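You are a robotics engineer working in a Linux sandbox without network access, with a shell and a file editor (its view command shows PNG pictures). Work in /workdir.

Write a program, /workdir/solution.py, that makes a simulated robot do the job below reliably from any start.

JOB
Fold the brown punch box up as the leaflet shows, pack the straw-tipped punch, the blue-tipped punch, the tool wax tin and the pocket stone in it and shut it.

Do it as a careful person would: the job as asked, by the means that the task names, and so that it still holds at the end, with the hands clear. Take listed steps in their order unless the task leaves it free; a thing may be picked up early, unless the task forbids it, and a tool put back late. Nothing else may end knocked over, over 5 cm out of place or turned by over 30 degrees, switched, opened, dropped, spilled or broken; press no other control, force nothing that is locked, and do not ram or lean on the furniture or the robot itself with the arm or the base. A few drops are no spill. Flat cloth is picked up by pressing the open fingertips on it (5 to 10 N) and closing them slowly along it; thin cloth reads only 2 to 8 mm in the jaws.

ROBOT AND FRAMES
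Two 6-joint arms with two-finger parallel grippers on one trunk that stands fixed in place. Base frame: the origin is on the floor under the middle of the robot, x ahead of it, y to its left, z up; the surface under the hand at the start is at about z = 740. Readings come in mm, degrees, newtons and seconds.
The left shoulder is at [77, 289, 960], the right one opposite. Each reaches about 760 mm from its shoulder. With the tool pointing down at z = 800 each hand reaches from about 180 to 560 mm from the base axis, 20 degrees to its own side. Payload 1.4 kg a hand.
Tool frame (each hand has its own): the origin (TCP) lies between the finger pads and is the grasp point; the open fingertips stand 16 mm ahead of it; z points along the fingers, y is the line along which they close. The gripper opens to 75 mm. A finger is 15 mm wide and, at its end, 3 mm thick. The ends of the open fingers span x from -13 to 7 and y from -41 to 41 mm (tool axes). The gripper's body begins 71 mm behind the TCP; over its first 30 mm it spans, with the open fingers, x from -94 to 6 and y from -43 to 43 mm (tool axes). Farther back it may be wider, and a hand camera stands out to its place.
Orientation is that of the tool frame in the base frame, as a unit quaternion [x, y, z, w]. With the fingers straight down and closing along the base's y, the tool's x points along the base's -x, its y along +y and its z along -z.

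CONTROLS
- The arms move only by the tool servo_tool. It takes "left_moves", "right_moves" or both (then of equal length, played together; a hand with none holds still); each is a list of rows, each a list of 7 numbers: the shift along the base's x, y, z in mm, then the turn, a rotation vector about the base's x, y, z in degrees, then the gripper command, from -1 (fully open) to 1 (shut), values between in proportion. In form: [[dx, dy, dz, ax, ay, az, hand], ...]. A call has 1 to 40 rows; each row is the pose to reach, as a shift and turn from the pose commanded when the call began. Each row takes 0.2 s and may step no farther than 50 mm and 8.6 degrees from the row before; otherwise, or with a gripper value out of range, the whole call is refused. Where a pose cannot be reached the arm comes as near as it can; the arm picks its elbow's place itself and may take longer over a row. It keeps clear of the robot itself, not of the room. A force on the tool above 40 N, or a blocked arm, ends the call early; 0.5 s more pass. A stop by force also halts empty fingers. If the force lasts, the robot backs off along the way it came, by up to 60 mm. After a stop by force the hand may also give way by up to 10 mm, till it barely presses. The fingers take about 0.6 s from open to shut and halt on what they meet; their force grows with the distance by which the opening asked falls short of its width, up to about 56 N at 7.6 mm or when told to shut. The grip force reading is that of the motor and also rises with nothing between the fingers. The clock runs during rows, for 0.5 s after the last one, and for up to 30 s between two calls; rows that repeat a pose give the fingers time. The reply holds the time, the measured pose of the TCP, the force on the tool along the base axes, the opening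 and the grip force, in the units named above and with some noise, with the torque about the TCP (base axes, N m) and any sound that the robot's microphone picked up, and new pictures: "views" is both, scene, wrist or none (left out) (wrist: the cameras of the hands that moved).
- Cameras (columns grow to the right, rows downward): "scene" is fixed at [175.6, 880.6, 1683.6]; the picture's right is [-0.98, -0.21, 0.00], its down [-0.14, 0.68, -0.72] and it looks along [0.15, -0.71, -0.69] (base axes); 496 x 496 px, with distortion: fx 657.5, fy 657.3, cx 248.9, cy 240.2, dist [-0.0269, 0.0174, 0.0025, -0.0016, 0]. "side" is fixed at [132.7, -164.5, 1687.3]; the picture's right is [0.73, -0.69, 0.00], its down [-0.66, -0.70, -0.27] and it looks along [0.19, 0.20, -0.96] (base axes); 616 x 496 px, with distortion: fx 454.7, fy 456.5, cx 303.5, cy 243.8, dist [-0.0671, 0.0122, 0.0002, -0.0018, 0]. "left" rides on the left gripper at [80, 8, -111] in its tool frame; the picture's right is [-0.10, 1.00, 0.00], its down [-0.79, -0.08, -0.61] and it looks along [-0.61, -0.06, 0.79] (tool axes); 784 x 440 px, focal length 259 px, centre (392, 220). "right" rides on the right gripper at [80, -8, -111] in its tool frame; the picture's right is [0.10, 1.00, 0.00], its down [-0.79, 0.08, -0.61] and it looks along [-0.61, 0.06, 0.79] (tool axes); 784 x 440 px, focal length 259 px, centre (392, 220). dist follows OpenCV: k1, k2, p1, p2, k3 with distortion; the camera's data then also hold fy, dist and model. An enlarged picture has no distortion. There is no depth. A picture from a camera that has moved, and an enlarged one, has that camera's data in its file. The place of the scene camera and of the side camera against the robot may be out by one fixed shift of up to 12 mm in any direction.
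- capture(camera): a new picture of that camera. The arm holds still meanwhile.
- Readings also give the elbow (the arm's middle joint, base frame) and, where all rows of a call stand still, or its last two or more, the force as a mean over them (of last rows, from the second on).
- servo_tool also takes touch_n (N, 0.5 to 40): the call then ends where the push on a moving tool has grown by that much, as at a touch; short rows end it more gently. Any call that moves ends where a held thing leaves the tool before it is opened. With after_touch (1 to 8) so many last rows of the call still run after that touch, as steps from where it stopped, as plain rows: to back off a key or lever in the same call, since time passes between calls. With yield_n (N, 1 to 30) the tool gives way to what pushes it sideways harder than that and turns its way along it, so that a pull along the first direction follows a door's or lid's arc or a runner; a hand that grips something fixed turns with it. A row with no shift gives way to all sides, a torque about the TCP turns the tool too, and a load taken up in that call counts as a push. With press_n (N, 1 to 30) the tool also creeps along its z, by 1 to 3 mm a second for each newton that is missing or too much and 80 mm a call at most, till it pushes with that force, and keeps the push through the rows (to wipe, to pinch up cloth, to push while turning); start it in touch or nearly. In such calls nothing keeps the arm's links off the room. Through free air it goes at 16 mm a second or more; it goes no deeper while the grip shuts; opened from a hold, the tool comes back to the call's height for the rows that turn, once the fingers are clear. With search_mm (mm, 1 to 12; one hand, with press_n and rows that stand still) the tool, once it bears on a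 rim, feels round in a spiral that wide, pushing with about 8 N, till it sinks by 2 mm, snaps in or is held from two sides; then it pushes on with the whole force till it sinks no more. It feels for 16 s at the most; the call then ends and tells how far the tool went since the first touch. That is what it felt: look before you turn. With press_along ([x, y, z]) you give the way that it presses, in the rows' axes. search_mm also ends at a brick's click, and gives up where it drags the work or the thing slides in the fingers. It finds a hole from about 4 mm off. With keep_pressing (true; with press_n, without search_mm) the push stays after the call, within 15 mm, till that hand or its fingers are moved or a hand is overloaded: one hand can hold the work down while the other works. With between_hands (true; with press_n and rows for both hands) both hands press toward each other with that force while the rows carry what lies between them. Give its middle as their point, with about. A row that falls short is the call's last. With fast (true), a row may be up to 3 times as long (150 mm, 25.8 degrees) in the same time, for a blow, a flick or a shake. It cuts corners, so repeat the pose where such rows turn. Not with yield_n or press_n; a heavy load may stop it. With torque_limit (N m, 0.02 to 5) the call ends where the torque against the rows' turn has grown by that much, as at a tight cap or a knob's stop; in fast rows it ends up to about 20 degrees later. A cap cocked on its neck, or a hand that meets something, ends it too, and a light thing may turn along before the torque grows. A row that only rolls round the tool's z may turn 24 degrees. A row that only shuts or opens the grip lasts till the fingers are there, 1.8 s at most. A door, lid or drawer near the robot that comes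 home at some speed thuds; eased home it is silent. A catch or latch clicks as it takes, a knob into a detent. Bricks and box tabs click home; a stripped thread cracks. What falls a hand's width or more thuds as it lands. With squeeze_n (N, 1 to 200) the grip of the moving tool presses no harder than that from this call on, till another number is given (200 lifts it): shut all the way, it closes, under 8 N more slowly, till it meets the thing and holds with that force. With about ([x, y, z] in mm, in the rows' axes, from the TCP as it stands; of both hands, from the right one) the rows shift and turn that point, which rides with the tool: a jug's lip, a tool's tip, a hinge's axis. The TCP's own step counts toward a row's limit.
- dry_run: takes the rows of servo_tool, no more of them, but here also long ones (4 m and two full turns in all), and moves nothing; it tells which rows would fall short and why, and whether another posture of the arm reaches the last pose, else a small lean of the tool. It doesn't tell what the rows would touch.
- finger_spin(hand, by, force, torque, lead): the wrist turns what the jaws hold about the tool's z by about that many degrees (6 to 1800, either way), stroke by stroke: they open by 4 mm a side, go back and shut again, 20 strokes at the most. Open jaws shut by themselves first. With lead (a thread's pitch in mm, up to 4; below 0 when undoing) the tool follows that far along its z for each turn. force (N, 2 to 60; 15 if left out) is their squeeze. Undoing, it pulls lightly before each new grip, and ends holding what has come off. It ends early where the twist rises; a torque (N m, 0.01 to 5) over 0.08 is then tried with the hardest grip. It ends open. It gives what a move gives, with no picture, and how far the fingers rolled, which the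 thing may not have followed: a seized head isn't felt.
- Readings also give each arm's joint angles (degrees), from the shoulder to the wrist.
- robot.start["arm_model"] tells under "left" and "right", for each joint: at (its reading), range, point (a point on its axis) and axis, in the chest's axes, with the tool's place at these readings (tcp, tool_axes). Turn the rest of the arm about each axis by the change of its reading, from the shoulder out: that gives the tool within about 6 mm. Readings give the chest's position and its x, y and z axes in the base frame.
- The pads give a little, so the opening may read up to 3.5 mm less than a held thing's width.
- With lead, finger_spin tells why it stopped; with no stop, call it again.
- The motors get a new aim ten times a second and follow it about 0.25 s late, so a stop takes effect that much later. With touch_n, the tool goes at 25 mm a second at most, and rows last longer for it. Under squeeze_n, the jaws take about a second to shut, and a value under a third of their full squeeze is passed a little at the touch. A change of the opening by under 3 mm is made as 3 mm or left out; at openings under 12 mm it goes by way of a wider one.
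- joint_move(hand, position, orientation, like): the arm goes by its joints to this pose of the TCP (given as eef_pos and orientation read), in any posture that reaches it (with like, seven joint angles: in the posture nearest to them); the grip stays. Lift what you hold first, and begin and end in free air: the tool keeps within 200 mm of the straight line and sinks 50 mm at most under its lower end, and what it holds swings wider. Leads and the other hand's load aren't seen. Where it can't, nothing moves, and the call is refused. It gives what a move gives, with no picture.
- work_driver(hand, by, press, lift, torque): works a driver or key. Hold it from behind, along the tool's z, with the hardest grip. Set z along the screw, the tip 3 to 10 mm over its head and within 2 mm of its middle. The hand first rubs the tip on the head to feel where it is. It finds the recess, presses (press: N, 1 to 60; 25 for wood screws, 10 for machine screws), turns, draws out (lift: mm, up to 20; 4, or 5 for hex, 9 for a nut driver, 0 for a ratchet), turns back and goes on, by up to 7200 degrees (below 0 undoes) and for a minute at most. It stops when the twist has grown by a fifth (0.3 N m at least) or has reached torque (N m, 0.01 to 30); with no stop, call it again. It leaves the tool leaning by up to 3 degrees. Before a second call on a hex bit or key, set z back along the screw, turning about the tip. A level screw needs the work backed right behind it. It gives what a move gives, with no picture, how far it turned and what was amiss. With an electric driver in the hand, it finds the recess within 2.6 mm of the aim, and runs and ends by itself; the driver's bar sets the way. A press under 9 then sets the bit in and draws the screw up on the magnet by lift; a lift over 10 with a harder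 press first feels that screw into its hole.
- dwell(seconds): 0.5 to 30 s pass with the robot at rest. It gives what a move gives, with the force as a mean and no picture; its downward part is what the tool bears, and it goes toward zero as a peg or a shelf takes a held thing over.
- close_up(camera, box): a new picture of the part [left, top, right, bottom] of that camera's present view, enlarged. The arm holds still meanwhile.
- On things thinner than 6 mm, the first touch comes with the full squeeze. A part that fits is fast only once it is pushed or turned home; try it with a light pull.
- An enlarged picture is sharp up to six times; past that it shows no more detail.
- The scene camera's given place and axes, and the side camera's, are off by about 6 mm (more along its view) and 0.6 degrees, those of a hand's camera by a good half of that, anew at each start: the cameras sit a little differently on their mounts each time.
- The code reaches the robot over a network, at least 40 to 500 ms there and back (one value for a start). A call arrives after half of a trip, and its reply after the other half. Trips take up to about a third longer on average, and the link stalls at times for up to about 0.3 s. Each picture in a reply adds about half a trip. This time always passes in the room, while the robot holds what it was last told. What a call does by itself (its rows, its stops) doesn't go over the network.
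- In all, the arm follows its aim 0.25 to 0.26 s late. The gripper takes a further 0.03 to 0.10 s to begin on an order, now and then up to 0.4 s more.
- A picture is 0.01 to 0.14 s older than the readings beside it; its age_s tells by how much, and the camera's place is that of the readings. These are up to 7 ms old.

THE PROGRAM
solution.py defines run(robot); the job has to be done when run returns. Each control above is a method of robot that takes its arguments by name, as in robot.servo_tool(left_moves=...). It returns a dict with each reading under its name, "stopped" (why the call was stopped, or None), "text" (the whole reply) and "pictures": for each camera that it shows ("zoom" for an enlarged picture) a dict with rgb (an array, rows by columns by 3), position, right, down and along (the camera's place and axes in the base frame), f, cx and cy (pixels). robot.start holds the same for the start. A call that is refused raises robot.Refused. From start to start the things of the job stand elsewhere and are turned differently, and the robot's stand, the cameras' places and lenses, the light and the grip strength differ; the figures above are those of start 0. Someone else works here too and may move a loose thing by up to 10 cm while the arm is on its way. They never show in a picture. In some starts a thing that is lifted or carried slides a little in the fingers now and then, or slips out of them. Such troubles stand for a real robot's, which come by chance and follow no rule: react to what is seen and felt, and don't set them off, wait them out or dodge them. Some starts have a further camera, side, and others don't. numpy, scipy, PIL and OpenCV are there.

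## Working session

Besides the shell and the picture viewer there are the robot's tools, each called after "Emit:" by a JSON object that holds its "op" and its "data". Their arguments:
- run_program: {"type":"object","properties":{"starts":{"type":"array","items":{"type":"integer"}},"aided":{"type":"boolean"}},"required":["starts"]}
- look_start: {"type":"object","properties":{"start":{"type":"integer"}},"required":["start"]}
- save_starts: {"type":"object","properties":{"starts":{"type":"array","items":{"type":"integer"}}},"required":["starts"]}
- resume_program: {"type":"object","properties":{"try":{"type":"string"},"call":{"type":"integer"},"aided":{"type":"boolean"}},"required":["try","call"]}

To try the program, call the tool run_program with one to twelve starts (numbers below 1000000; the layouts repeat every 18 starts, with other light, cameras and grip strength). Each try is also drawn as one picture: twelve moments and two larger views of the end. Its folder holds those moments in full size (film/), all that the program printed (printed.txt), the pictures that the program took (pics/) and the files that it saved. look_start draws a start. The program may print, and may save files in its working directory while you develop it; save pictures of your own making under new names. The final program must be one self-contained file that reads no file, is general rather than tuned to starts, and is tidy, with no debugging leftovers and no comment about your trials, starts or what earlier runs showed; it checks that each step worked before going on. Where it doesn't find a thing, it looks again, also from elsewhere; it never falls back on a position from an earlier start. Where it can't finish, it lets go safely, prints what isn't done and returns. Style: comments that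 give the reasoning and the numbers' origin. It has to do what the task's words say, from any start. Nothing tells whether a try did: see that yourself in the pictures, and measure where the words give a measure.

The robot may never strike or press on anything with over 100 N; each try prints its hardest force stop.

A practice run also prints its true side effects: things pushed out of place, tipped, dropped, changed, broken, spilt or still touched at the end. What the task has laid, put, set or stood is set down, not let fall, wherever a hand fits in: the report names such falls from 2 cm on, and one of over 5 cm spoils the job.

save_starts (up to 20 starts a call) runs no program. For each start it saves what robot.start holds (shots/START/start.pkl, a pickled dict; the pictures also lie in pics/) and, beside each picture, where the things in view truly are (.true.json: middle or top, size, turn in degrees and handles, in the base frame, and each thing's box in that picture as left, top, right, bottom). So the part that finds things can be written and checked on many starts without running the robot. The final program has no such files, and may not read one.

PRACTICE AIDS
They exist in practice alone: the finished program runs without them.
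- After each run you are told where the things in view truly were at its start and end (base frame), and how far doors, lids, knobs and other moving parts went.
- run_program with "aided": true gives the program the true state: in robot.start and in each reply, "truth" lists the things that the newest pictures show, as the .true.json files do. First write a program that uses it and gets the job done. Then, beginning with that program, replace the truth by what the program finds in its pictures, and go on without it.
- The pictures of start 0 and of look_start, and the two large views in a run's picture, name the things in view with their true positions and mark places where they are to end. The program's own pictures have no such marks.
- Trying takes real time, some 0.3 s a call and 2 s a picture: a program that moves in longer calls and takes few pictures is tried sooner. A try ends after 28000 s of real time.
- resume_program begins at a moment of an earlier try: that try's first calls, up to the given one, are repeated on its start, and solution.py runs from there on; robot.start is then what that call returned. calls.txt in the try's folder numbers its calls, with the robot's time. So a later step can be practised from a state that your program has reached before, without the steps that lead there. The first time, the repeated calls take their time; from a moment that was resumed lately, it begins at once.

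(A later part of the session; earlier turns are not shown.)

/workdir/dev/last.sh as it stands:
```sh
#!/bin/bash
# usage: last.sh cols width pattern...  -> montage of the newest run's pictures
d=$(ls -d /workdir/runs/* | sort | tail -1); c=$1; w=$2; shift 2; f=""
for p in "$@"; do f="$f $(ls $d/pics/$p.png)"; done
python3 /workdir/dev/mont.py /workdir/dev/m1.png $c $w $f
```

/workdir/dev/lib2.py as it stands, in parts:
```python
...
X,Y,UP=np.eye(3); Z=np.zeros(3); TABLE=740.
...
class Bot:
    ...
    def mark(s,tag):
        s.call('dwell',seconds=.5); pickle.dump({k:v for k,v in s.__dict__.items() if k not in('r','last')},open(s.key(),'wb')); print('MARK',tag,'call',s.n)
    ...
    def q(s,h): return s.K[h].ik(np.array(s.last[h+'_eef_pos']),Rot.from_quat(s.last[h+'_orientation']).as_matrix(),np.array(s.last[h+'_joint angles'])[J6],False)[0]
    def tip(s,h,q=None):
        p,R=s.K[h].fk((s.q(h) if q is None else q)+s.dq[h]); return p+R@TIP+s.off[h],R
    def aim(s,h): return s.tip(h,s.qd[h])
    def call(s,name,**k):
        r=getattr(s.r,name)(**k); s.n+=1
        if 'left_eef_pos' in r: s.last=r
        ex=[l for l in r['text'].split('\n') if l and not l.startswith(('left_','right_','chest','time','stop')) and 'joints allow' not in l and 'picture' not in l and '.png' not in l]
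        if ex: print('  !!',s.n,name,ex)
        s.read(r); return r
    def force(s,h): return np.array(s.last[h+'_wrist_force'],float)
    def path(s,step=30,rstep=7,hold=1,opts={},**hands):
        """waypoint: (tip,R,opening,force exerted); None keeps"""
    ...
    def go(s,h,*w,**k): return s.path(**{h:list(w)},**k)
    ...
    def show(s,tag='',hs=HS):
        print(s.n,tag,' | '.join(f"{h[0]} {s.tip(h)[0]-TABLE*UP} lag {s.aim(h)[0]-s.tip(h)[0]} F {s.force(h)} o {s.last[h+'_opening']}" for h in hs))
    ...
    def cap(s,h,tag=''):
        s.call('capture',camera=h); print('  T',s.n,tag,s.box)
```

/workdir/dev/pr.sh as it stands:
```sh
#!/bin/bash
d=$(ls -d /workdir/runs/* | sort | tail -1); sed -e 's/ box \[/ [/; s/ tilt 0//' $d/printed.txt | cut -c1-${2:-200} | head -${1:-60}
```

```bash
cd /workdir; ls runs | tail -8; ls runs/041_start13 runs/041_start13/pics runs/040_start13/pics; cat runs/041_start13/printed.txt | cut -c1-220; ls pics | head -30; cat dev/kin.py dev/util.py dev/mont.py
```

```text
034_start13
035_start13
036_start13
037_start13
038_start13
039_start13
040_start13
041_start13
runs/040_start13/pics:
263_right.json
263_right.png
265_right.json
265_right.png
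266_zoom.json
266_zoom.png
268_right.json
268_right.png
270_right.json
270_right.png
272_right.json
272_right.png
274_right.json
274_right.png
276_right.json
276_right.png
277_zoom.json
277_zoom.png
279_right.json
279_right.png
282_right.json
282_right.png
283_zoom.json
283_zoom.png

runs/041_start13:
calls.txt
film
film.png
pics
printed.txt
solution.py

runs/041_start13/pics:
263_right.json
263_right.png
265_right.json
265_right.png
266_zoom.json
266_zoom.png
268_right.json
268_right.png
270_right.json
270_right.png
272_right.json
272_right.png
275_right.json
275_right.png
277_right.json
277_right.png
280_right.json
280_right.png
282_right.json
282_right.png
285_right.json
285_right.png
287_right.json
287_right.png
289_right.json
289_right.png
291_right.json
291_right.png
293_right.json
293_right.png
  !! 215 capture ['taken']
  T 215 up box [386. -50.] yaw 90 tilt 0 ls=89 rs=84 lfe=90 rfe=90 lbe=79 rbe=81 fw=91 wt=6 iw=5
  !! 217 capture ['taken']
  T 217 level box [386. -50.] yaw 90 tilt 0 ls=89 rs=87 lfe=91 rfe=95 lbe=79 rbe=81 fw=91 wt=71 iw=12
217  r [384.8 -97.1  43.8] lag [ 1.2 -2.2 -2.2] F [-1.6 -1.5  3.4] o 42.6
  !! 218 close_up ['4.54 times; it has an f, cx and cy of its own']
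  T 218  box [386. -50.] yaw 90 tilt 0 ls=89 rs=87 lfe=91 rfe=95 lbe=79 rbe=81 fw=91 wt=71 iw=12
  !! 220 capture ['taken']
  T 220 down (32, 12, 39, 7) box [386. -50.] yaw 90 tilt 0 ls=90 rs=90 lfe=90 rfe=93 lbe=79 rbe=81 fw=90 wt=95 iw=11
220  r [385.6 -94.5  33. ] lag [ 0.4 -1.9  3. ] F [-1.6 -2.6  4.3] o 39.4
  !! 222 capture ['taken']
  T 222 down (28, 4, 36, 9) box [386. -50.] yaw 90 tilt 0 ls=90 rs=90 lfe=90 rfe=91 lbe=79 rbe=81 fw=91 wt=98 iw=23
222  r [386.4 -95.1  27. ] lag [-0.4 -2.4  2.2] F [-0.9 -2.4  7.3] o 36.8
  !! 224 capture ['taken']
  T 224 down (24, 0, 36, 9) box [386. -50.] yaw 90 tilt 0 ls=90 rs=90 lfe=90 rfe=90 lbe=79 rbe=81 fw=90 wt=98 iw=38
224  r [387.1 -95.6  18. ] lag [-1.1 -1.9  6. ] F [-0.2 -2.8  4.6] o 35.5
  !! 227 capture ['taken']
  T 227 unpinned box [386. -48.] yaw 90 tilt 0 ls=90 rs=90 lfe=90 rfe=90 lbe=78 rbe=81 fw=90 wt=98 iw=39
  !! 229 capture ['taken']
  T 229 shut box [386. -31.] yaw 90 tilt 1 ls=88 rs=88 lfe=90 rfe=90 lbe=78 rbe=81 fw=90 wt=73 iw=108 bw=-1
229  r [387.8 -92.6  19. ] lag [-0.6 -2.6 -1.1] F [1.  0.5 1.2] o 8.6
['chest axes', 'chest position', 'pictures', 'stopped', 'text', 'time_s', 'truth']
  !! 231 capture ['taken']
  T 231 shut box [386. -31.] yaw 90 tilt 1 ls=88 rs=88 lfe=90 rfe=90 lbe=78 rbe=81 fw=90 wt=73 iw=108 bw=-1
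  !! 233 capture ['taken']
  T 233 pressed box [386. -31.] yaw 90 tilt 1 ls=88 rs=88 lfe=90 rfe=90 lbe=78 rbe=81 fw=90 wt=73 iw=108
233  r [387.8 -93.   18.2] lag [-0.7 -2.3 -0.3] F [ 1.3  1.2 12. ] o 8.6
  !! 236 capture ['taken']
  T 236 released box [386. -40.] yaw 90 tilt 0 ls=88 rs=88 lfe=89 rfe=89 lbe=78 rbe=81 fw=87 wt=69 iw=79
  !! 238 capture ['taken']
  T 238 free box [385. -28.] yaw 90 tilt 0 ls=88 rs=88 lfe=86 rfe=86 lbe=78 rbe=80 fw=52 wt=57 iw=61
  !! 240 capture ['taken']
  T 240 top8 box [385. -28.] yaw 90 tilt 0 ls=90 rs=90 lfe=88 rfe=87 lbe=78 rbe=80 fw=53 wt=58 iw=64
  !! 242 capture ['taken']
  T 242 top18 box [385. -28.] yaw 90 tilt 0 ls=90 rs=90 lfe=88 rfe=88 lbe=78 rbe=80 fw=53 wt=58 iw=64
242  r [386.3 -87.3  46.4] lag [-1.4  0.2  3.1] F [-1.2  0.4 15.7] o 0.0
  !! 244 capture ['taken']
  T 244 free box [385. -28.] yaw 90 tilt 0 ls=90 rs=90 lfe=88 rfe=88 lbe=78 rbe=80 fw=52 wt=57 iw=62
MARK front call 245
import numpy as np
from scipy.spatial.transform import Rotation as Rot
def rv(v):
    a=np.sqrt(v[0]*v[0]+v[1]*v[1]+v[2]*v[2])
    if a<1e-12: return np.eye(3)
    k=np.array([[0,-v[2],v[1]],[v[2],0,-v[0]],[-v[1],v[0],0]])/a
    return np.eye(3)+np.sin(a)*k+(1-np.cos(a))*k@k
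def lg(R):
    v=np.array([R[2,1]-R[1,2],R[0,2]-R[2,0],R[1,0]-R[0,1]])/2; s=np.linalg.norm(v); c=(np.trace(R)-1)/2
    if s<1e-6: return v if c>0 else Rot.from_matrix(R).as_rotvec()
    return v/s*np.arctan2(s,c)
J6=[0,1,3,4,5,6]
class Kin:
    def __init__(s,m,chest):
        s.at=np.array(m['at'])[J6]; s.rng=np.array(m['range'])[J6]; s.pt=np.array(m['point'])[J6]+chest
        s.ax=np.array(m['axis'])[J6]; s.ax/=np.linalg.norm(s.ax,axis=1)[:,None]
        s.tcp=np.array(m['tcp'])+chest; s.R0=Rot.from_matrix(np.array(m['tool_axes']).T).as_matrix()
    def fk(s,q,full=False):
        R=np.eye(3);t=np.zeros(3);A=[];P=[]
        for i in range(6):
            A.append(R@s.ax[i]);P.append(R@s.pt[i]+t)
            r=rv(s.ax[i]*np.radians(q[i]-s.at[i])); t=t+R@(s.pt[i]-r@s.pt[i]); R=R@r
        p=R@s.tcp+t
        if full:
            A=np.array(A);P=np.array(P); return p,R@s.R0,np.vstack([np.cross(A,p-P).T,A.T]),P
        return p,R@s.R0
    def ik(s,p,R,q0,clip=True):
        q=np.array(q0,float); W=np.array([1,1,1,200,200,200.])
        for i in range(40):
            pp,RR,J,_=s.fk(q,True); e=np.r_[p-pp,lg(R@RR.T)]*W
            if np.abs(e).max()<.05: break
            J=J*W[:,None]; d=np.linalg.solve(J.T@J+30*np.eye(6),J.T@e); d*=min(1,.5/np.abs(d).max())
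            q=q+np.degrees(d)
            if clip: q=np.clip(q,s.rng[:,0],s.rng[:,1])
        return q,np.linalg.norm(e)
import json,numpy as np,cv2
from PIL import Image
def load(path):
    p=json.load(open(path.replace('.png','.json')))
    for k in ('position','right','down','along','dist'):
        if k in p: p[k]=np.array(p[k],float)
    p['rgb']=np.array(Image.open(path).convert('RGB')); return p
def proj(p,P):
    d=np.asarray(P,float)-p['position']; z=d@p['along']
    x=(d@p['right'])/z; y=(d@p['down'])/z
    if 'dist' in p:
        k1,k2,p1,p2,k3=p['dist']; r2=x*x+y*y; g=1+k1*r2+k2*r2*r2+k3*r2**3
        x,y=x*g+2*p1*x*y+p2*(r2+2*x*x), y*g+p1*(r2+2*y*y)+2*p2*x*y
    return np.stack([p['cx']+p['f']*x,p['cy']+p.get('fy',p['f'])*y],-1)
def rect(p,O,ex,ey,xr,yr,s):
    X,Y=np.meshgrid(np.arange(xr[0],xr[1],1/s),np.arange(yr[1],yr[0],-1/s))
    P=np.asarray(O)+X[...,None]*np.asarray(ex)+Y[...,None]*np.asarray(ey)
    uv=(proj(p,P)-0.5).astype(np.float32)
    return cv2.remap(p['rgb'],uv[...,0],uv[...,1],cv2.INTER_LINEAR)
def grid(im,xr,yr,s,step=10,lab=20):
    o=im.copy()
    for x in range(int(np.ceil(xr[0]/step))*step,int(xr[1]),step):
        cv2.line(o,(int((x-xr[0])*s),0),(int((x-xr[0])*s),o.shape[0]),(0,255,255),1)
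    for y in range(int(np.ceil(yr[0]/step))*step,int(yr[1]),step):
        cv2.line(o,(0,int((yr[1]-y)*s)),(o.shape[1],int((yr[1]-y)*s)),(0,255,255),1)
    o=cv2.addWeighted(o,.2,im,.8,0)
    for x in range(int(np.ceil(xr[0]/lab))*lab,int(xr[1]),lab): cv2.putText(o,str(x),(int((x-xr[0])*s)+1,12),0,.4,(255,255,0))
    for y in range(int(np.ceil(yr[0]/lab))*lab,int(yr[1]),lab): cv2.putText(o,str(y),(1,int((yr[1]-y)*s)-1),0,.4,(255,255,0))
    return o
import sys
from PIL import Image, ImageDraw
def mont(files,out,cols,w=None,labels=None):
    ims=[Image.open(f).convert('RGB') if isinstance(f,str) else f for f in files]
    if w: ims=[i.resize((w,int(i.height*w/i.width)),Image.LANCZOS) for i in ims]
    W=max(i.width for i in ims);H=max(i.height for i in ims)
    M=Image.new('RGB',(W*cols,H*((len(ims)+cols-1)//cols)))
    for k,i in enumerate(ims):
        M.paste(i,((k%cols)*W,(k//cols)*H))
        l=labels[k] if labels else (files[k].split('/')[-1] if isinstance(files[k],str) else str(k))
        ImageDraw.Draw(M).text(((k%cols)*W+3,(k//cols)*H+3),l,fill=(255,255,0))
    M.save(out)
if __name__=='__main__':
    mont(sys.argv[4:],sys.argv[1],int(sys.argv[2]),int(sys.argv[3]) or None)
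```

View /workdir/start0/pics/000_scene.png

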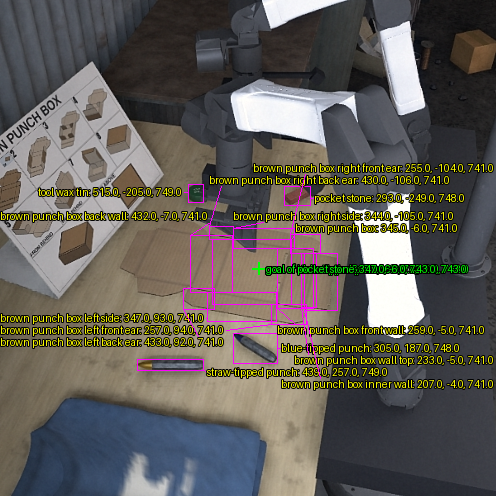

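```bash
cd /workdir; sed -i "s/and 'picture' not in l and '.png' not in l\]/and 'picture' not in l and '.png' not in l and l!='taken' and 'times;' not in l]/" dev/lib2.py; python3 dev/mont.py dev/m1.png 2 784 runs/041_start13/pics/{272,277,282,287}_right.png runs/040_start13/pics/{276,282}_right.png; cat runs/040_start13/printed.txt | cut -c1-200 | grep -v '!!'
```

```text
  T 215 up box [386. -50.] yaw 90 tilt 0 ls=89 rs=84 lfe=90 rfe=90 lbe=79 rbe=81 fw=90 wt=6 iw=5
  T 217 level box [386. -50.] yaw 90 tilt 0 ls=89 rs=87 lfe=91 rfe=95 lbe=79 rbe=81 fw=91 wt=72 iw=12
217  r [383.2 -98.   43.3] lag [ 2.8 -1.3 -1.8] F [-1.9 -2.   3.5] o 42.6
  T 218  box [386. -50.] yaw 90 tilt 0 ls=89 rs=87 lfe=91 rfe=95 lbe=79 rbe=81 fw=91 wt=72 iw=12
  T 220 down (32, 12, 39, 7) box [386. -50.] yaw 90 tilt 0 ls=90 rs=90 lfe=90 rfe=93 lbe=79 rbe=81 fw=90 wt=95 iw=11
220  r [384.9 -94.6  33.3] lag [ 1.1 -1.8  2.8] F [-1.7 -2.8  4.5] o 39.4
  T 222 down (28, 4, 36, 9) box [386. -50.] yaw 90 tilt 0 ls=90 rs=90 lfe=90 rfe=90 lbe=79 rbe=81 fw=90 wt=98 iw=28
222  r [385.4 -96.4  26.2] lag [ 0.6 -1.1  3. ] F [-0.5 -2.3  7.7] o 33.6
  T 224 down (24, 0, 36, 9) box [386. -50.] yaw 90 tilt 0 ls=90 rs=90 lfe=90 rfe=90 lbe=79 rbe=81 fw=90 wt=98 iw=37
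224  r [386.4 -96.   19.7] lag [-0.4 -1.5  4.3] F [-0.3 -2.9  5.2] o 34.6
  T 226 unpinned box [386. -49.] yaw 90 tilt 0 ls=90 rs=90 lfe=90 rfe=90 lbe=78 rbe=81 fw=90 wt=98 iw=38
time_s: 422.6
left_eef_pos: [382.3, -4.4, 825.9]
left_orientation: [0.028, 0.947, -0.319, 0.018]
left_wrist_force: [0.5, -1.2, -0.9]
left_mean force: [0.96, -0.77, -0.45]
left_torque: [0.02, -0.03, 0.02]
left_opening: 0.0
left_gripper_force: 39.2
left_joint angles: [29.5, 37.5, 0.0, 99.9, 21.3, 58.8, 32.1]
left_elbow: [216.9, 211.0, 1169.0]
right_eef_pos: [388.4, -87.9, 776.1]
right_orientation: [0.018, 1.0, 0.021, -0.014]
right_wrist_force: [1.5, -2.5, 5.0]
right_mean force: [0.34, -1.77, 4.49]
right_torque: [0.35, 0.06, -0.02]
right_opening: 17.6
right_gripper_force: 39.1
right_joint angles: [28.3, 46.4, 0.0, 87.8, 46.1, 87.0, 30.4]
right_elbow: [245.9, -199.9, 1141.9]
right joints allow a turn about the tool's z of: [80.0, -40.0]
chest position: [0.1, -0.0, 959.8]
chest axes: [[1.0, 0.0, 0.0001], [0.0, 1.0, 0.0001], [-0.0001, -0.0001, 1.0]]
  T 228 shut box [389. -29.] yaw 91 tilt 0 ls=90 rs=90 lfe=90 rfe=90 lbe=78 rbe=81 fw=89 wt=89 iw=73
228  r [390.2 -84.9  18.7] lag [ -4.2 -12.6   5.3] F [ 1.5 -2.5  5. ] o 17.6
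  T 229  box [389. -29.] yaw 91 tilt 0 ls=90 rs=90 lfe=90 rfe=90 lbe=78 rbe=81 fw=89 wt=89 iw=73
  T 231 released box [389. -29.] yaw 90 tilt 0 ls=90 rs=90 lfe=90 rfe=90 lbe=78 rbe=81 fw=90 wt=70 iw=107
  T 233 free box [389. -29.] yaw 90 tilt 0 ls=90 rs=90 lfe=90 rfe=90 lbe=78 rbe=81 fw=90 wt=70 iw=107
  T 234  box [389. -29.] yaw 90 tilt 0 ls=90 rs=90 lfe=90 rfe=90 lbe=78 rbe=81 fw=90 wt=70 iw=107
MARK front call 235
```

View /workdir/dev/m1.png

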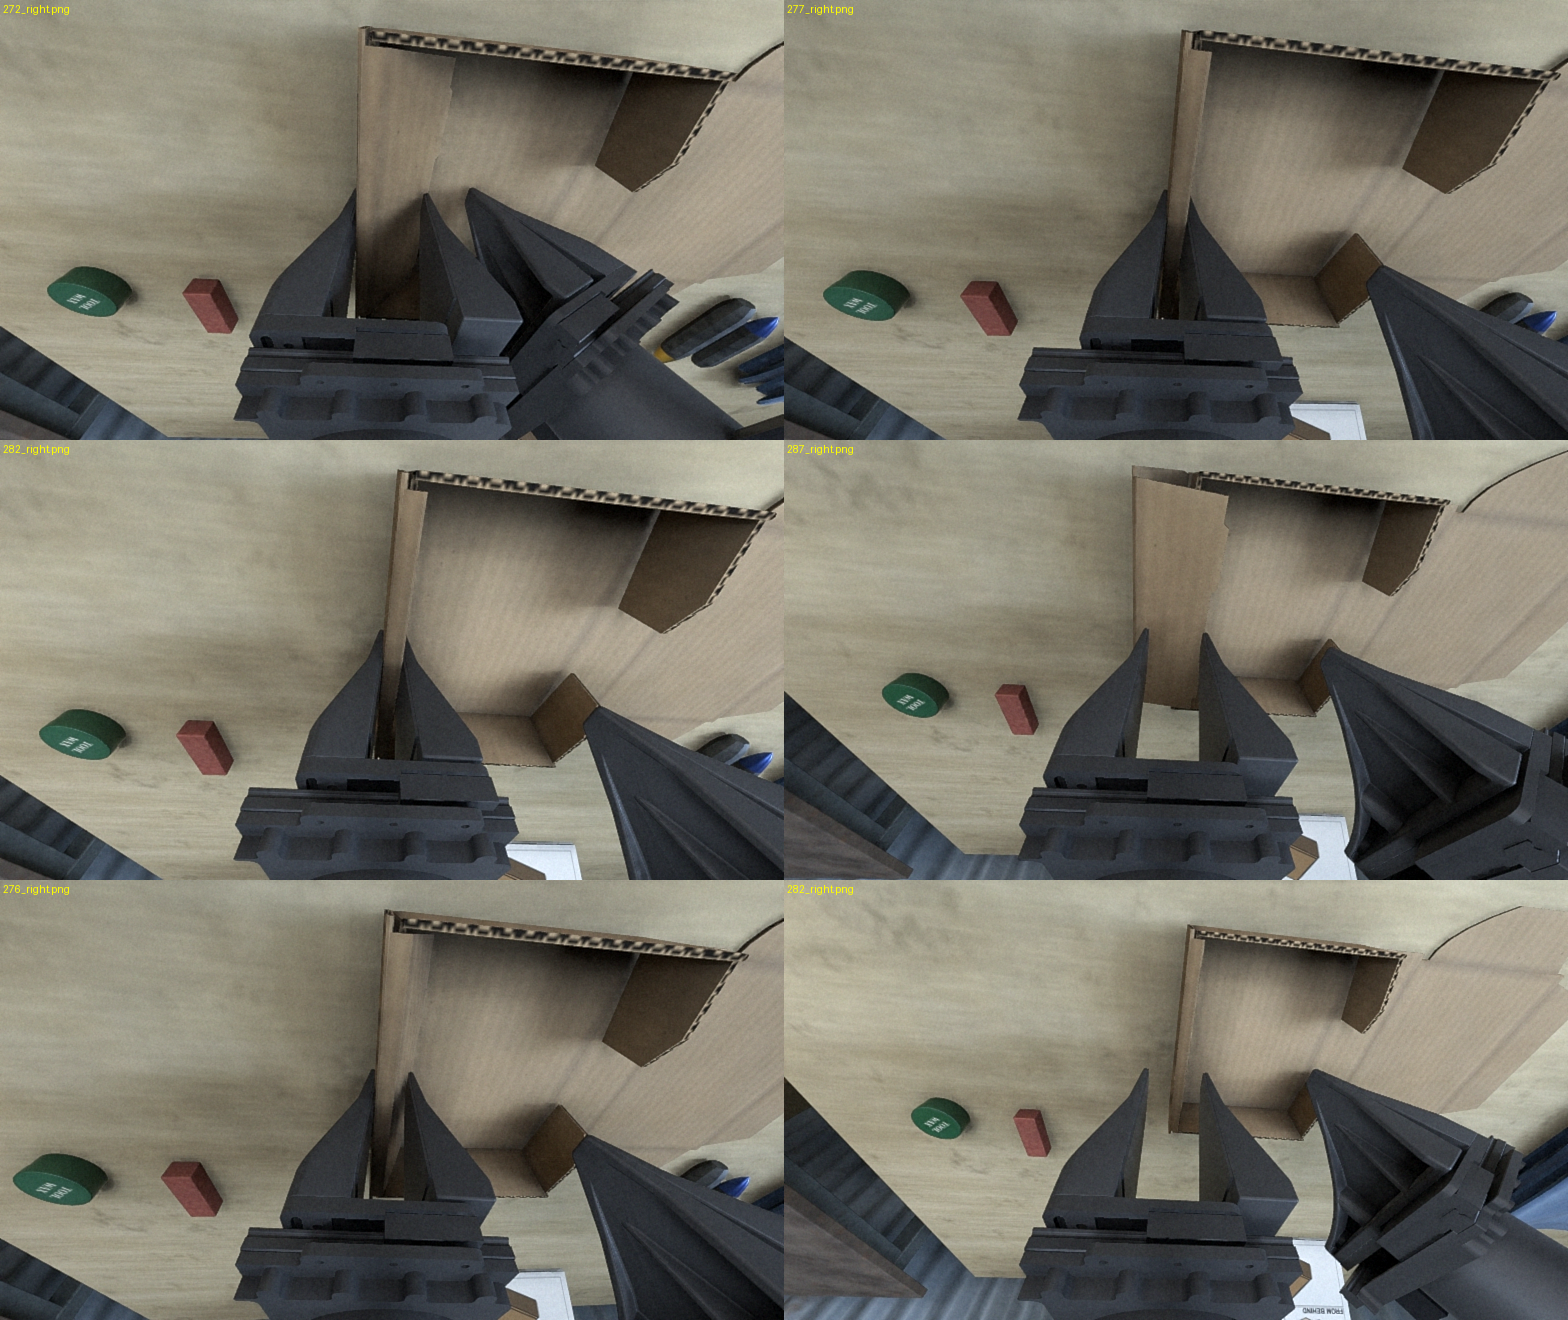

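```bash
cd /workdir; tail -14 runs/040_start13/calls.txt | cut -c1-260; cat > solution.py <<'E'
import sys; sys.path.insert(0,'/workdir/dev')
from st3 import *
def run(robot):
    b=Bot(robot); B=b.box
    print(B)
    for g in (1,1,1,.2,.2,.2):
        r=b.call('servo_tool',right_moves=[[0,0,0,0,0,0,g]]*2,squeeze_n=200); b.cap('right',f"g {g} o {r['right_opening']}")
    print(r['text'])
    import json
    for t in b.r.capture(camera='right')['truth']:
        if 'box' in t['name']: print(json.dumps(t))
E
```

```text
222 415.4 s capture
223 417.1 s servo_tool
224 417.2 s capture
225 420.7 s servo_tool
226 420.8 s capture
227 422.6 s servo_tool
228 422.8 s capture
229 422.9 s close_up
230 425.1 s servo_tool
231 425.2 s capture
232 426.7 s servo_tool
233 426.8 s capture
234 426.9 s close_up
235 428.1 s dwell
```

Emit:
{"op": "resume_program", "data": {"try": "040_start13", "call": 229, "aided": true}}

```text
start 13: the program ran to its end; ended at 431 s after 13 calls; force stops 0; side effects: punch box front is still touched; punch box inner is still touched; picture: runs/042_start13/film.png
truly, at the start (base frame, mm): brown punch box middle [360.0, -50.0, 741.0], turned -93.0 degrees; straw-tipped punch middle [471.0, 128.0, 749.0], turned -31.0 degrees; brown punch box inside top [361.0, -50.0, 743.0], turned -93.0 degrees; blue-tipped punch middle [395.0, 243.0, 748.0], turned -146.0 degrees; tool wax tin middle [406.0, -231.0, 749.0], turned -53.0 degrees; pocket stone middle [499.0, -212.0, 748.0], turned -100.0 degrees; brown punch box right side middle [354.0, -149.0, 741.0], turned to -0.0 degrees (shut 90.0, open 0.0); brown punch box left front ear middle [276.0, 54.0, 741.0], turned to -0.0 degrees (shut 90.0, open 0.0); brown punch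 box left side middle [365.0, 49.0, 741.0], turned to -0.0 degrees (shut 90.0, open 0.0); brown punch box right back ear middle [440.0, -154.0, 741.0], turned to 0.0 degrees (shut 90.0, open 0.0); brown punch box right front ear middle [265.0, -144.0, 741.0], turned to -0.0 degrees (shut 90.0, open 0.0); brown punch box left back ear middle [451.0, 44.0, 741.0], turned to 0.0 degrees (shut 90.0, open 0.0); brown punch box front wall middle [273.0, -45.0, 741.0], turned to -0.0 degrees (shut 90.0, open 0.0); brown punch box back wall middle [446.0, -55.0, 741.0], turned to -0.0 degrees (shut 90.0, open 0.0); brown punch box wall top middle [247.0, -44.0, 741.0], turned to -0.0 degrees (shut 90.0, open 0.0); brown punch box inner wall middle [222.0, -42.0, 741.0], turned to -0.0 degrees (shut 90.0, open 0.0)
truly, at the end (base frame, mm): brown punch box middle [389.0, -33.0, 741.0], turned 0.0 degrees; straw-tipped punch middle [528.0, 226.0, 749.0], turned -1.0 degrees; brown punch box inside top [389.0, -32.0, 743.0], turned 0.0 degrees; blue-tipped punch middle [537.0, 281.0, 748.0], turned -180.0 degrees; tool wax tin middle [505.0, -331.0, 749.0], turned -53.0 degrees; pocket stone middle [521.0, -241.0, 748.0], turned -179.0 degrees; brown punch box inner wall middle [389.0, -82.0, 770.0], turned to 80.0 degrees (shut 90.0, open 0.0); brown punch box front wall middle [389.0, -99.0, 764.0], turned to 86.9 degrees (shut 90.0, open 0.0); brown punch box wall top middle [389.0, -97.0, 788.0], turned to 71.7 degrees (shut 90.0, open 0.0); brown punch box left front ear middle [341.0, -95.0, 764.0], turned to 89.4 degrees (shut 90.0, open 0.0); brown punch box right front ear middle [437.0, -94.0, 764.0], turned to 89.4 degrees (shut 90.0, open 0.0); brown punch box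 left back ear middle [337.0, 32.0, 764.0], turned to 78.2 degrees (shut 90.0, open 0.0); brown punch box right back ear middle [440.0, 32.0, 764.0], turned to 80.7 degrees (shut 90.0, open 0.0); brown punch box left side middle [313.0, -34.0, 764.0], turned to 90.0 degrees (shut 90.0, open 0.0); brown punch box right side middle [466.0, -33.0, 764.0], turned to 90.1 degrees (shut 90.0, open 0.0); brown punch box back wall middle [389.0, 53.0, 742.0], turned to 0.0 degrees (shut 90.0, open 0.0)
truly, parts that move: brown punch box right side turns from 90 (shut) to 0 (open) degrees: -0 at the start, -0 to 90.3 on the way, 90.1 at the end; brown punch box left front ear turns from 90 (shut) to 0 (open) degrees: -0 at the start, -0 to 91.1 on the way, 89.4 at the end; brown punch box left side turns from 90 (shut) to 0 (open) degrees: -0 at the start, -0 to 90 on the way, 90 at the end; brown punch box right back ear turns from 90 (shut) to 0 (open) degrees: 0 at the start, 0 to 81.1 on the way, 80.7 at the end; brown punch box right front ear turns from 90 (shut) to 0 (open) degrees: -0 at the start, -0 to 95.2 on the way, 89.4 at the end; brown punch box left back ear turns from 90 (shut) to 0 (open) degrees: 0 at the start, 0 to 78.6 on the way, 78.2 at the end; brown punch box front wall turns from 90 (shut) to 0 (open) degrees: -0 at the start, -0 to 90.7 on the way, 86.9 at the end; brown punch box back wall turns from 90 (shut) to 0 (open) degrees: -0 at the start, -1.2 to 0.1 on the way, 0 at the end
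ght_elbow: [247.9, -198.1, 1138.9]
right joints allow a turn about the tool's z of: [80.0, -40.0]
chest position: [0.1, -0.0, 959.8]
chest axes: [[1.0, 0.0, 0.0], [0.0, 1.0, 0.0], [0.0, 0.0, 1.0]]
{"name": "brown punch box", "centre": [389.0, -33.0, 741.0], "size": [153.0, 128.0, 3.0], "yaw": 0.0, "tilt": 0, "foot_top_z": [740.0, 743.0]}
{"name": "brown punch box inside", "top": [389.0, -32.0, 743.0], "size": [126.0, 91.0], "yaw": 0.0}
{"name": "brown punch box inner wall", "centre": [389.0, -82.0, 770.0], "handles": [[389.0, -75.0, 758.0]], "moves": "turns", "axis": [-1.0, -0.01, 0.0], "pivot": [389.0, -94.0, 789.0], "now": 80.0, "shut_open": [90.0, 0.0]}
{"name": "brown punch box front wall", "centre": [389.0, -99.0, 764.0], "moves": "turns", "axis": [-1.0, -0.01, 0.0], "pivot": [389.0, -98.0, 741.0], "now": 86.9, "shut_open": [90.0, 0.0]}
{"name": "brown punch box wall top", "centre": [389.0, -97.0, 788.0], "moves": "turns", "axis": [-1.0, -0.01, 0.0], "pivot": [389.0, -100.0, 786.0], "now": 71.7, "shut_open": [90.0, 0.0]}
{"name": "brown punch box left front ear", "centre": [341.0, -95.0, 764.0], "handles": [[364.0, -95.0, 755.0]], "moves": "turns", "axis": [0.0, 0.0, 1.0], "pivot": [313.0, -95.0, 765.0], "now": 89.4, "shut_open": [90.0, 0.0]}
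{"name": "brown punch box right front ear", "centre": [437.0, -94.0, 764.0], "handles": [[415.0, -95.0, 760.0]], "moves": "turns", "axis": [0.0, 0.0, -1.0], "pivot": [466.0, -94.0, 765.0], "now": 89.4, "shut_open": [90.0, 0.0]}
{"name": "brown punch box left back ear", "centre": [337.0, 32.0, 764.0], "handles": [[356.0, 36.0, 755.0]], "moves": "turns", "axis": [0.0, 0.0, -1.0], "pivot": [312.0, 27.0, 765.0], "now": 78.2, "shut_open": [90.0, 0.0]}
{"name": "brown punch box right back ear", "centre": [440.0, 32.0, 764.0], "handles": [[421.0, 35.0, 760.0]], "moves": "turns", "axis": [0.0, 0.0, 1.0], "pivot": [465.0, 28.0, 765.0], "now": 80.7, "shut_open": [90.0, 0.0]}
{"name": "brown punch box left side", "centre": [313.0, -34.0, 764.0], "moves": "turns", "axis": [-0.01, 1.0, 0.0], "pivot": [313.0, -34.0, 741.0], "now": 90.0, "shut_open": [90.0, 0.0]}
{"name": "brown punch box right side", "centre": [466.0, -33.0, 764.0], "moves": "turns", "axis": [0.01, -1.0, 0.0], "pivot": [466.0, -33.0, 741.0], "now": 90.1, "shut_open": [90.0, 0.0]}
{"name": "brown punch box back wall", "centre": [389.0, 53.0, 742.0], "moves": "turns", "axis": [1.0, 0.01, 0.0], "pivot": [389.0, 31.0, 741.0], "now": 0.0, "shut_open": [90.0, 0.0]}
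```

```bash
cd /workdir; dev/pr.sh 14; dev/last.sh 2 784 '*_right'
```

```text
box [389. -29.] yaw 91 ls=90 rs=90 lfe=90 rfe=90 lbe=78 rbe=81 fw=89 wt=89 iw=73
  T 237 g 1 o 8.6 [391. -22.] yaw 90 tilt 3 ls=90 rs=90 lfe=90 rfe=90 lbe=78 rbe=81 fw=90 wt=72 iw=108 bw=-1
  T 239 g 1 o 8.6 [391. -22.] yaw 90 tilt 3 ls=90 rs=90 lfe=90 rfe=90 lbe=78 rbe=81 fw=90 wt=72 iw=108 bw=-1
  T 241 g 1 o 8.6 [391. -22.] yaw 90 tilt 3 ls=90 rs=90 lfe=90 rfe=90 lbe=78 rbe=81 fw=90 wt=72 iw=108 bw=-1
  T 243 g 0.2 o 29.8 [389. -34.] yaw 90 ls=90 rs=90 lfe=89 rfe=89 lbe=78 rbe=81 fw=87 wt=72 iw=80
  T 245 g 0.2 o 29.8 [389. -33.] yaw 90 ls=90 rs=90 lfe=89 rfe=89 lbe=78 rbe=81 fw=87 wt=72 iw=80
  T 247 g 0.2 o 29.8 [389. -33.] yaw 90 ls=90 rs=90 lfe=89 rfe=89 lbe=78 rbe=81 fw=87 wt=72 iw=80
time_s: 431.0
left_eef_pos: [382.3, -4.1, 826.0]
left_orientation: [0.028, 0.947, -0.319, 0.018]
left_wrist_force: [1.4, -0.6, -0.8]
left_mean force: [1.09, -0.84, -0.76]
left_torque: [0.03, 0.0, 0.03]
left_opening: 0.0
```

View /workdir/dev/m1.png

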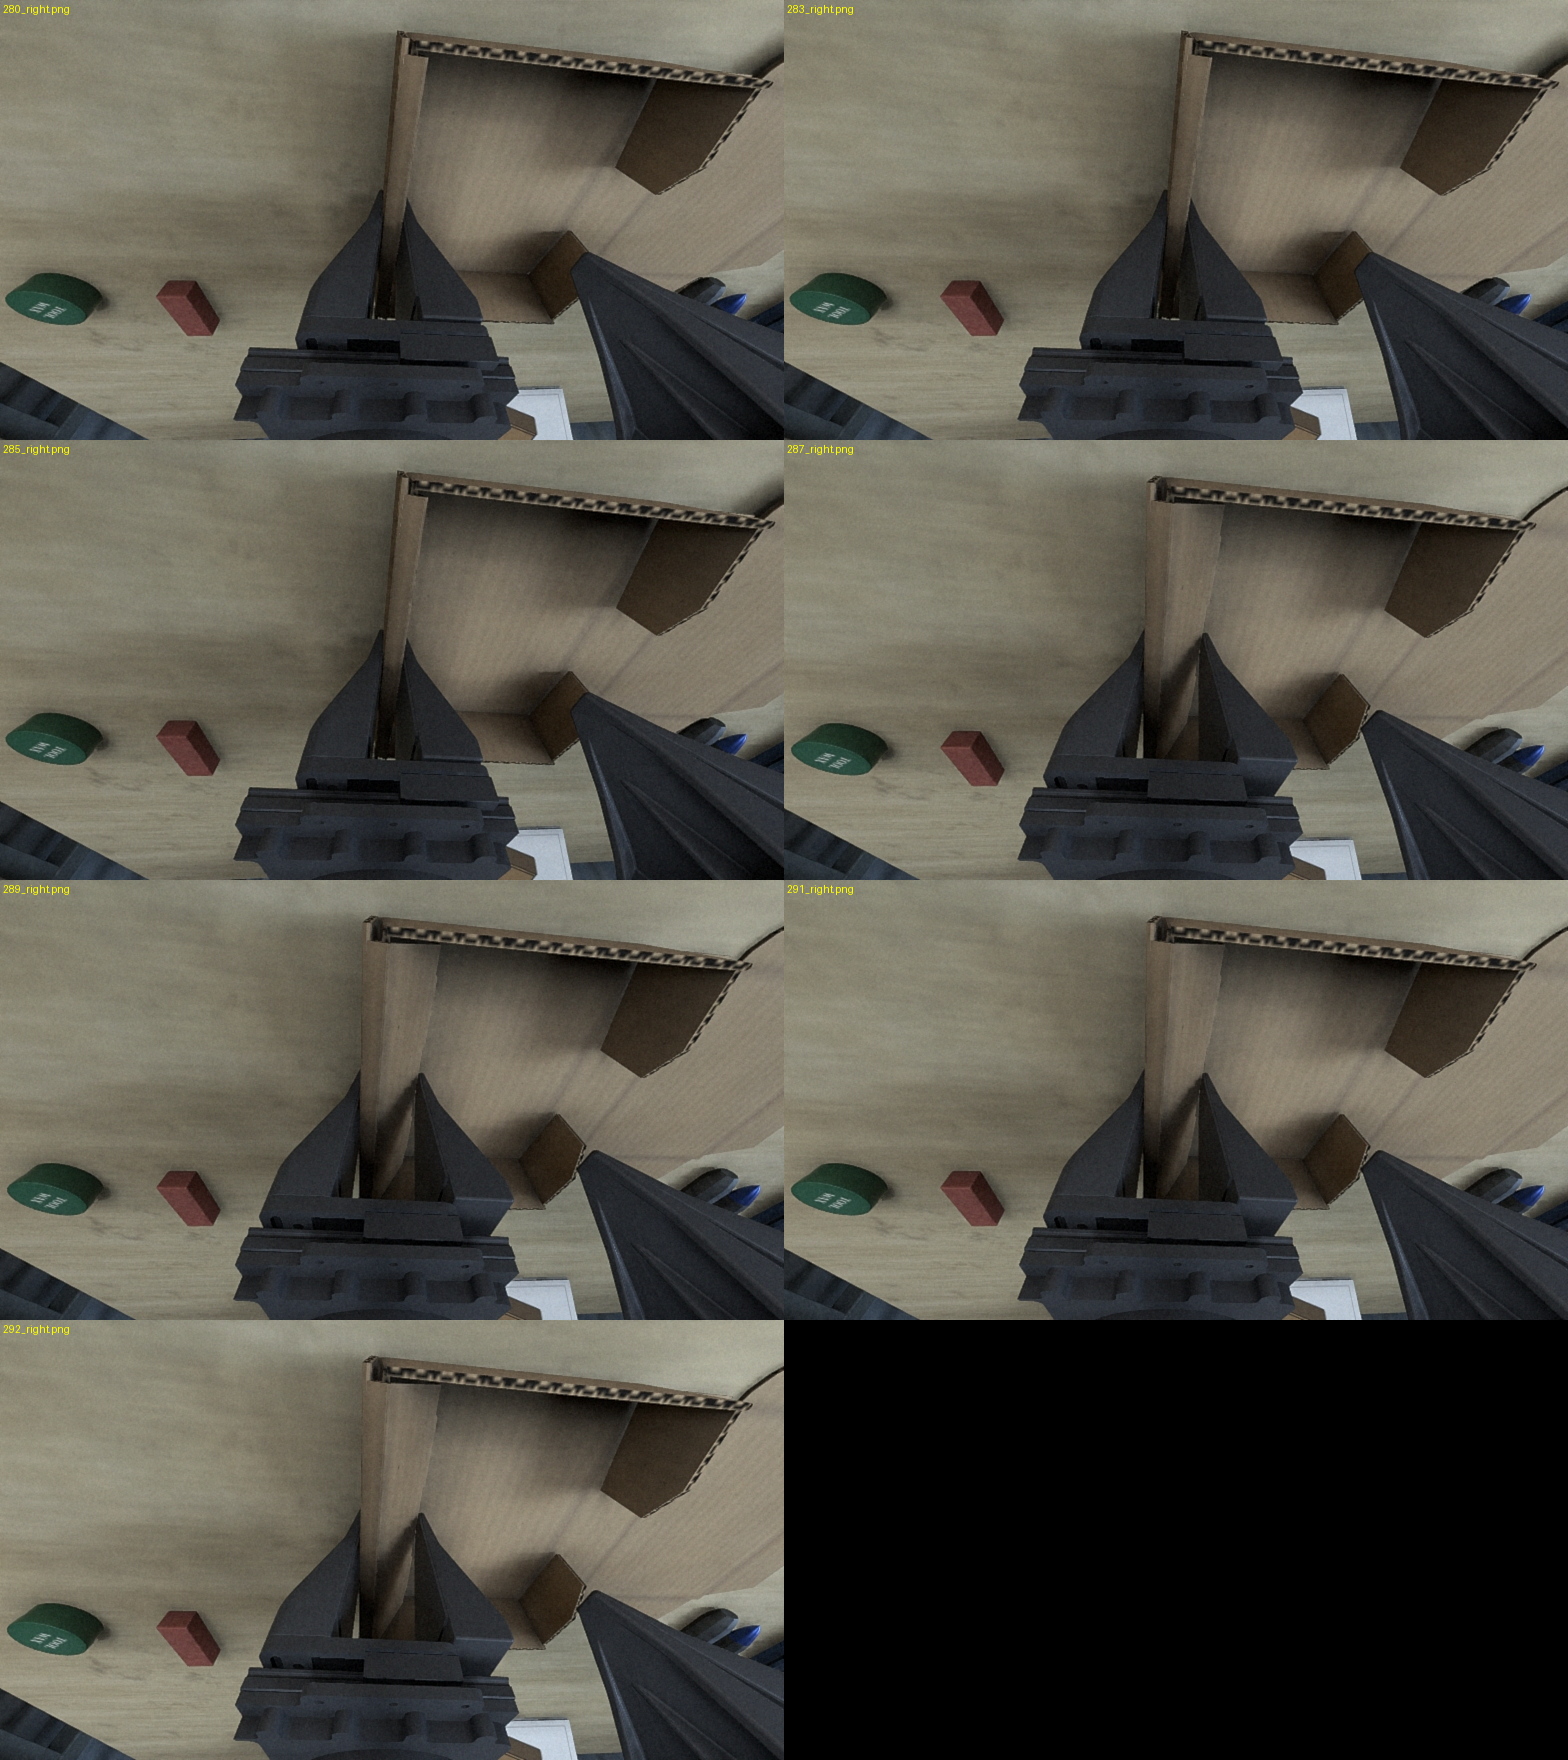

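```bash
cd /workdir; cat > solution.py <<'E'
import sys; sys.path.insert(0,'/workdir/dev')
from st3 import *
def run(robot):
    print([l for l in robot.start['text'].split('\n') if not l.startswith(('left_','right_','chest'))])
    b=Bot(robot); B=b.box; h='right'
    for g in HS: b.qc[g]=b.qd[g]=b.q(g)
    b.go(h,(b.aim(h)[0]+60*UP,)); b.cap(h,'free')
    b.go(h,(B.at('',-59,0,70),None,0)); b.go(h,(B.at('',-59,0,50),),step=8)
    for F in (3,6,10,15,20):
        b.go(h,(None,None,None,-F*UP),hold=3,step=8); b.cap(h,f'top{F}'); b.show('',[h])
    b.go(h,(None,None,None,Z),(B.at('',-59,0,100),)); b.cap(h,'free')
    b.go(h,(B.at('',-10,0,70),att(0,0)));b.cap(h,'view')
    b.call('close_up',camera='right',box=[250,100,450,212])
    b.mark('front')
E
```

```text
(no output)
```

Emit:
{"op": "resume_program", "data": {"try": "040_start13", "call": 230, "aided": true}}

```text
start 13: the program ran to its end; ended at 444 s after 20 calls; force stops 0; side effects: none; picture: runs/043_start13/film.png
truly, at the start (base frame, mm): brown punch box middle [360.0, -50.0, 741.0], turned -93.0 degrees; straw-tipped punch middle [471.0, 128.0, 749.0], turned -31.0 degrees; brown punch box inside top [361.0, -50.0, 743.0], turned -93.0 degrees; blue-tipped punch middle [395.0, 243.0, 748.0], turned -146.0 degrees; tool wax tin middle [406.0, -231.0, 749.0], turned -53.0 degrees; pocket stone middle [499.0, -212.0, 748.0], turned -100.0 degrees; brown punch box right side middle [354.0, -149.0, 741.0], turned to -0.0 degrees (shut 90.0, open 0.0); brown punch box left front ear middle [276.0, 54.0, 741.0], turned to -0.0 degrees (shut 90.0, open 0.0); brown punch box left side middle [365.0, 49.0, 741.0], turned to -0.0 degrees (shut 90.0, open 0.0); brown punch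 box right back ear middle [440.0, -154.0, 741.0], turned to 0.0 degrees (shut 90.0, open 0.0); brown punch box right front ear middle [265.0, -144.0, 741.0], turned to -0.0 degrees (shut 90.0, open 0.0); brown punch box left back ear middle [451.0, 44.0, 741.0], turned to 0.0 degrees (shut 90.0, open 0.0); brown punch box front wall middle [273.0, -45.0, 741.0], turned to -0.0 degrees (shut 90.0, open 0.0); brown punch box back wall middle [446.0, -55.0, 741.0], turned to -0.0 degrees (shut 90.0, open 0.0); brown punch box wall top middle [247.0, -44.0, 741.0], turned to -0.0 degrees (shut 90.0, open 0.0); brown punch box inner wall middle [222.0, -42.0, 741.0], turned to -0.0 degrees (shut 90.0, open 0.0)
truly, at the end (base frame, mm): brown punch box middle [389.0, -29.0, 741.0], turned 0.0 degrees; straw-tipped punch middle [528.0, 226.0, 749.0], turned -1.0 degrees; brown punch box inside top [389.0, -28.0, 743.0], turned 0.0 degrees; blue-tipped punch middle [537.0, 281.0, 748.0], turned -180.0 degrees; tool wax tin middle [505.0, -331.0, 749.0], turned -53.0 degrees; pocket stone middle [521.0, -241.0, 748.0], turned -179.0 degrees; brown punch box wall top middle [390.0, -91.0, 788.0], turned to 70.6 degrees (shut 90.0, open 0.0); brown punch box inner wall middle [390.0, -86.0, 767.0], turned to 105.8 degrees (shut 90.0, open 0.0); brown punch box left back ear middle [337.0, 36.0, 764.0], turned to 78.3 degrees (shut 90.0, open 0.0); brown punch box front wall middle [390.0, -94.0, 764.0], turned to 89.5 degrees (shut 90.0, open 0.0); brown punch box right back ear middle [440.0, 36.0, 764.0], turned to 80.8 degrees (shut 90.0, open 0.0); brown punch box left front ear middle [342.0, -91.0, 764.0], turned to 89.6 degrees (shut 90.0, open 0.0); brown punch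 box left side middle [313.0, -30.0, 764.0], turned to 90.0 degrees (shut 90.0, open 0.0); brown punch box back wall middle [389.0, 57.0, 741.0], turned to 0.0 degrees (shut 90.0, open 0.0); brown punch box right side middle [466.0, -29.0, 764.0], turned to 90.1 degrees (shut 90.0, open 0.0); brown punch box lid middle [389.0, 139.0, 741.0], turned to -0.0 degrees (shut 90.0, open 0.0)
truly, parts that move: brown punch box right side turns from 90 (shut) to 0 (open) degrees: -0 at the start, -0 to 90.1 on the way, 90.1 at the end; brown punch box left front ear turns from 90 (shut) to 0 (open) degrees: -0 at the start, -0 to 89.6 on the way, 89.6 at the end; brown punch box left side turns from 90 (shut) to 0 (open) degrees: -0 at the start, -0 to 90 on the way, 90 at the end; brown punch box right back ear turns from 90 (shut) to 0 (open) degrees: 0 at the start, 0 to 80.9 on the way, 80.8 at the end; brown punch box right front ear turns from 90 (shut) to 0 (open) degrees: -0 at the start, -0 to -0 on the way, -0 at the end; brown punch box left back ear turns from 90 (shut) to 0 (open) degrees: 0 at the start, 0 to 78.4 on the way, 78.3 at the end; brown punch box front wall turns from 90 (shut) to 0 (open) degrees: -0 at the start, -0 to 89.6 on the way, 89.5 at the end; brown punch box back wall turns from 90 (shut) to 0 (open) degrees: -0 at the start, -0 to 0.1 on the way, 0 at the end
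['time_s: 425.1', "right joints allow a turn about the tool's z of: [90.0, -60.0]"]
  T 237 free box [389. -29.] yaw 90 tilt 0 ls=90 rs=90 lfe=90 rfe=86 lbe=78 rbe=81 fw=90 wt=70 iw=107
  T 241 top3 box [389. -29.] yaw 90 tilt 0 ls=90 rs=90 lfe=90 rfe=86 lbe=78 rbe=81 fw=90 wt=70 iw=107
241  r [388.8 -91.1  50.1] lag [0.2 3.1 1.4] F [-2.4 -1.8 -0.2] o 0.0
  T 243 top6 box [389. -29.] yaw 90 tilt 0 ls=90 rs=90 lfe=90 rfe=86 lbe=78 rbe=81 fw=90 wt=70 iw=107
243  r [389.4 -90.9  49.3] lag [-0.5  2.9  2.2] F [-1.5 -0.5  3.1] o 0.0
  T 245 top10 box [389. -29.] yaw 90 tilt 0 ls=90 rs=90 lfe=90 rfe=86 lbe=78 rbe=81 fw=90 wt=71 iw=107
245  r [389.6 -91.3  48.8] lag [-0.7  3.3  2.7] F [1.6 0.8 8.4] o 0.0
  T 247 top15 box [389. -29.] yaw 90 tilt 0 ls=90 rs=90 lfe=90 rfe=86 lbe=78 rbe=81 fw=90 wt=71 iw=106
247  r [389.4 -91.4  48.3] lag [-0.5  3.3  3.2] F [ 1.2 -0.5 12.4] o 0.0
  T 249 top20 box [389. -29.] yaw 90 tilt 0 ls=90 rs=90 lfe=90 rfe=86 lbe=78 rbe=81 fw=90 wt=71 iw=106
249  r [389.4 -91.5  47.9] lag [-0.4  3.5  3.6] F [-0.9 -0.6 16.2] o 0.0
  T 251 free box [389. -29.] yaw 90 tilt 0 ls=90 rs=90 lfe=90 rfe=86 lbe=78 rbe=81 fw=90 wt=71 iw=106
  T 253 view box [389. -29.] yaw 90 tilt 0 ls=90 rs=90 lfe=90 rfe=86 lbe=78 rbe=81 fw=90 wt=71 iw=106
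MARK front call 255
```

```bash
cd /workdir; sed -i 's/f"{..\.join(w\[0\] for w in k.split())}={v:.0f}"/&/' dev/lib2.py; cat > solution.py <<'E'
import sys; sys.path.insert(0,'/workdir/dev')
from st3 import *
def run(robot):
    b=Bot(robot); B=b.box; h='right'
    for g in HS: b.qc[g]=b.qd[g]=b.q(g); b.F[g]=Z
    b.grip[h]=0
    def grip(o,n=3,**k):
        b.call('servo_tool',right_moves=[[0,0,0,0,0,0,1-2*o/75]]*n,**k); b.grip[h]=o; b.cap(h,f"ask {o} o {b.last['right_opening']} gf {b.last['right_gripper_force']} z {b.tip(h)[0][2]-740:.1f} F {b.force(h)} {B.a['front wall']:.1f}")
    b.go(h,(None,None,None,-14*UP),hold=3); b.cap(h,'down')
    for o in (4,7,10,13,9,13,17,30): grip(o)
    b.go(h,(None,None,None,Z)); b.go(h,(b.aim(h)[0]+60*UP,)); b.cap(h,'free')
    b.mark('front')
E
```

```text
(no output)
```

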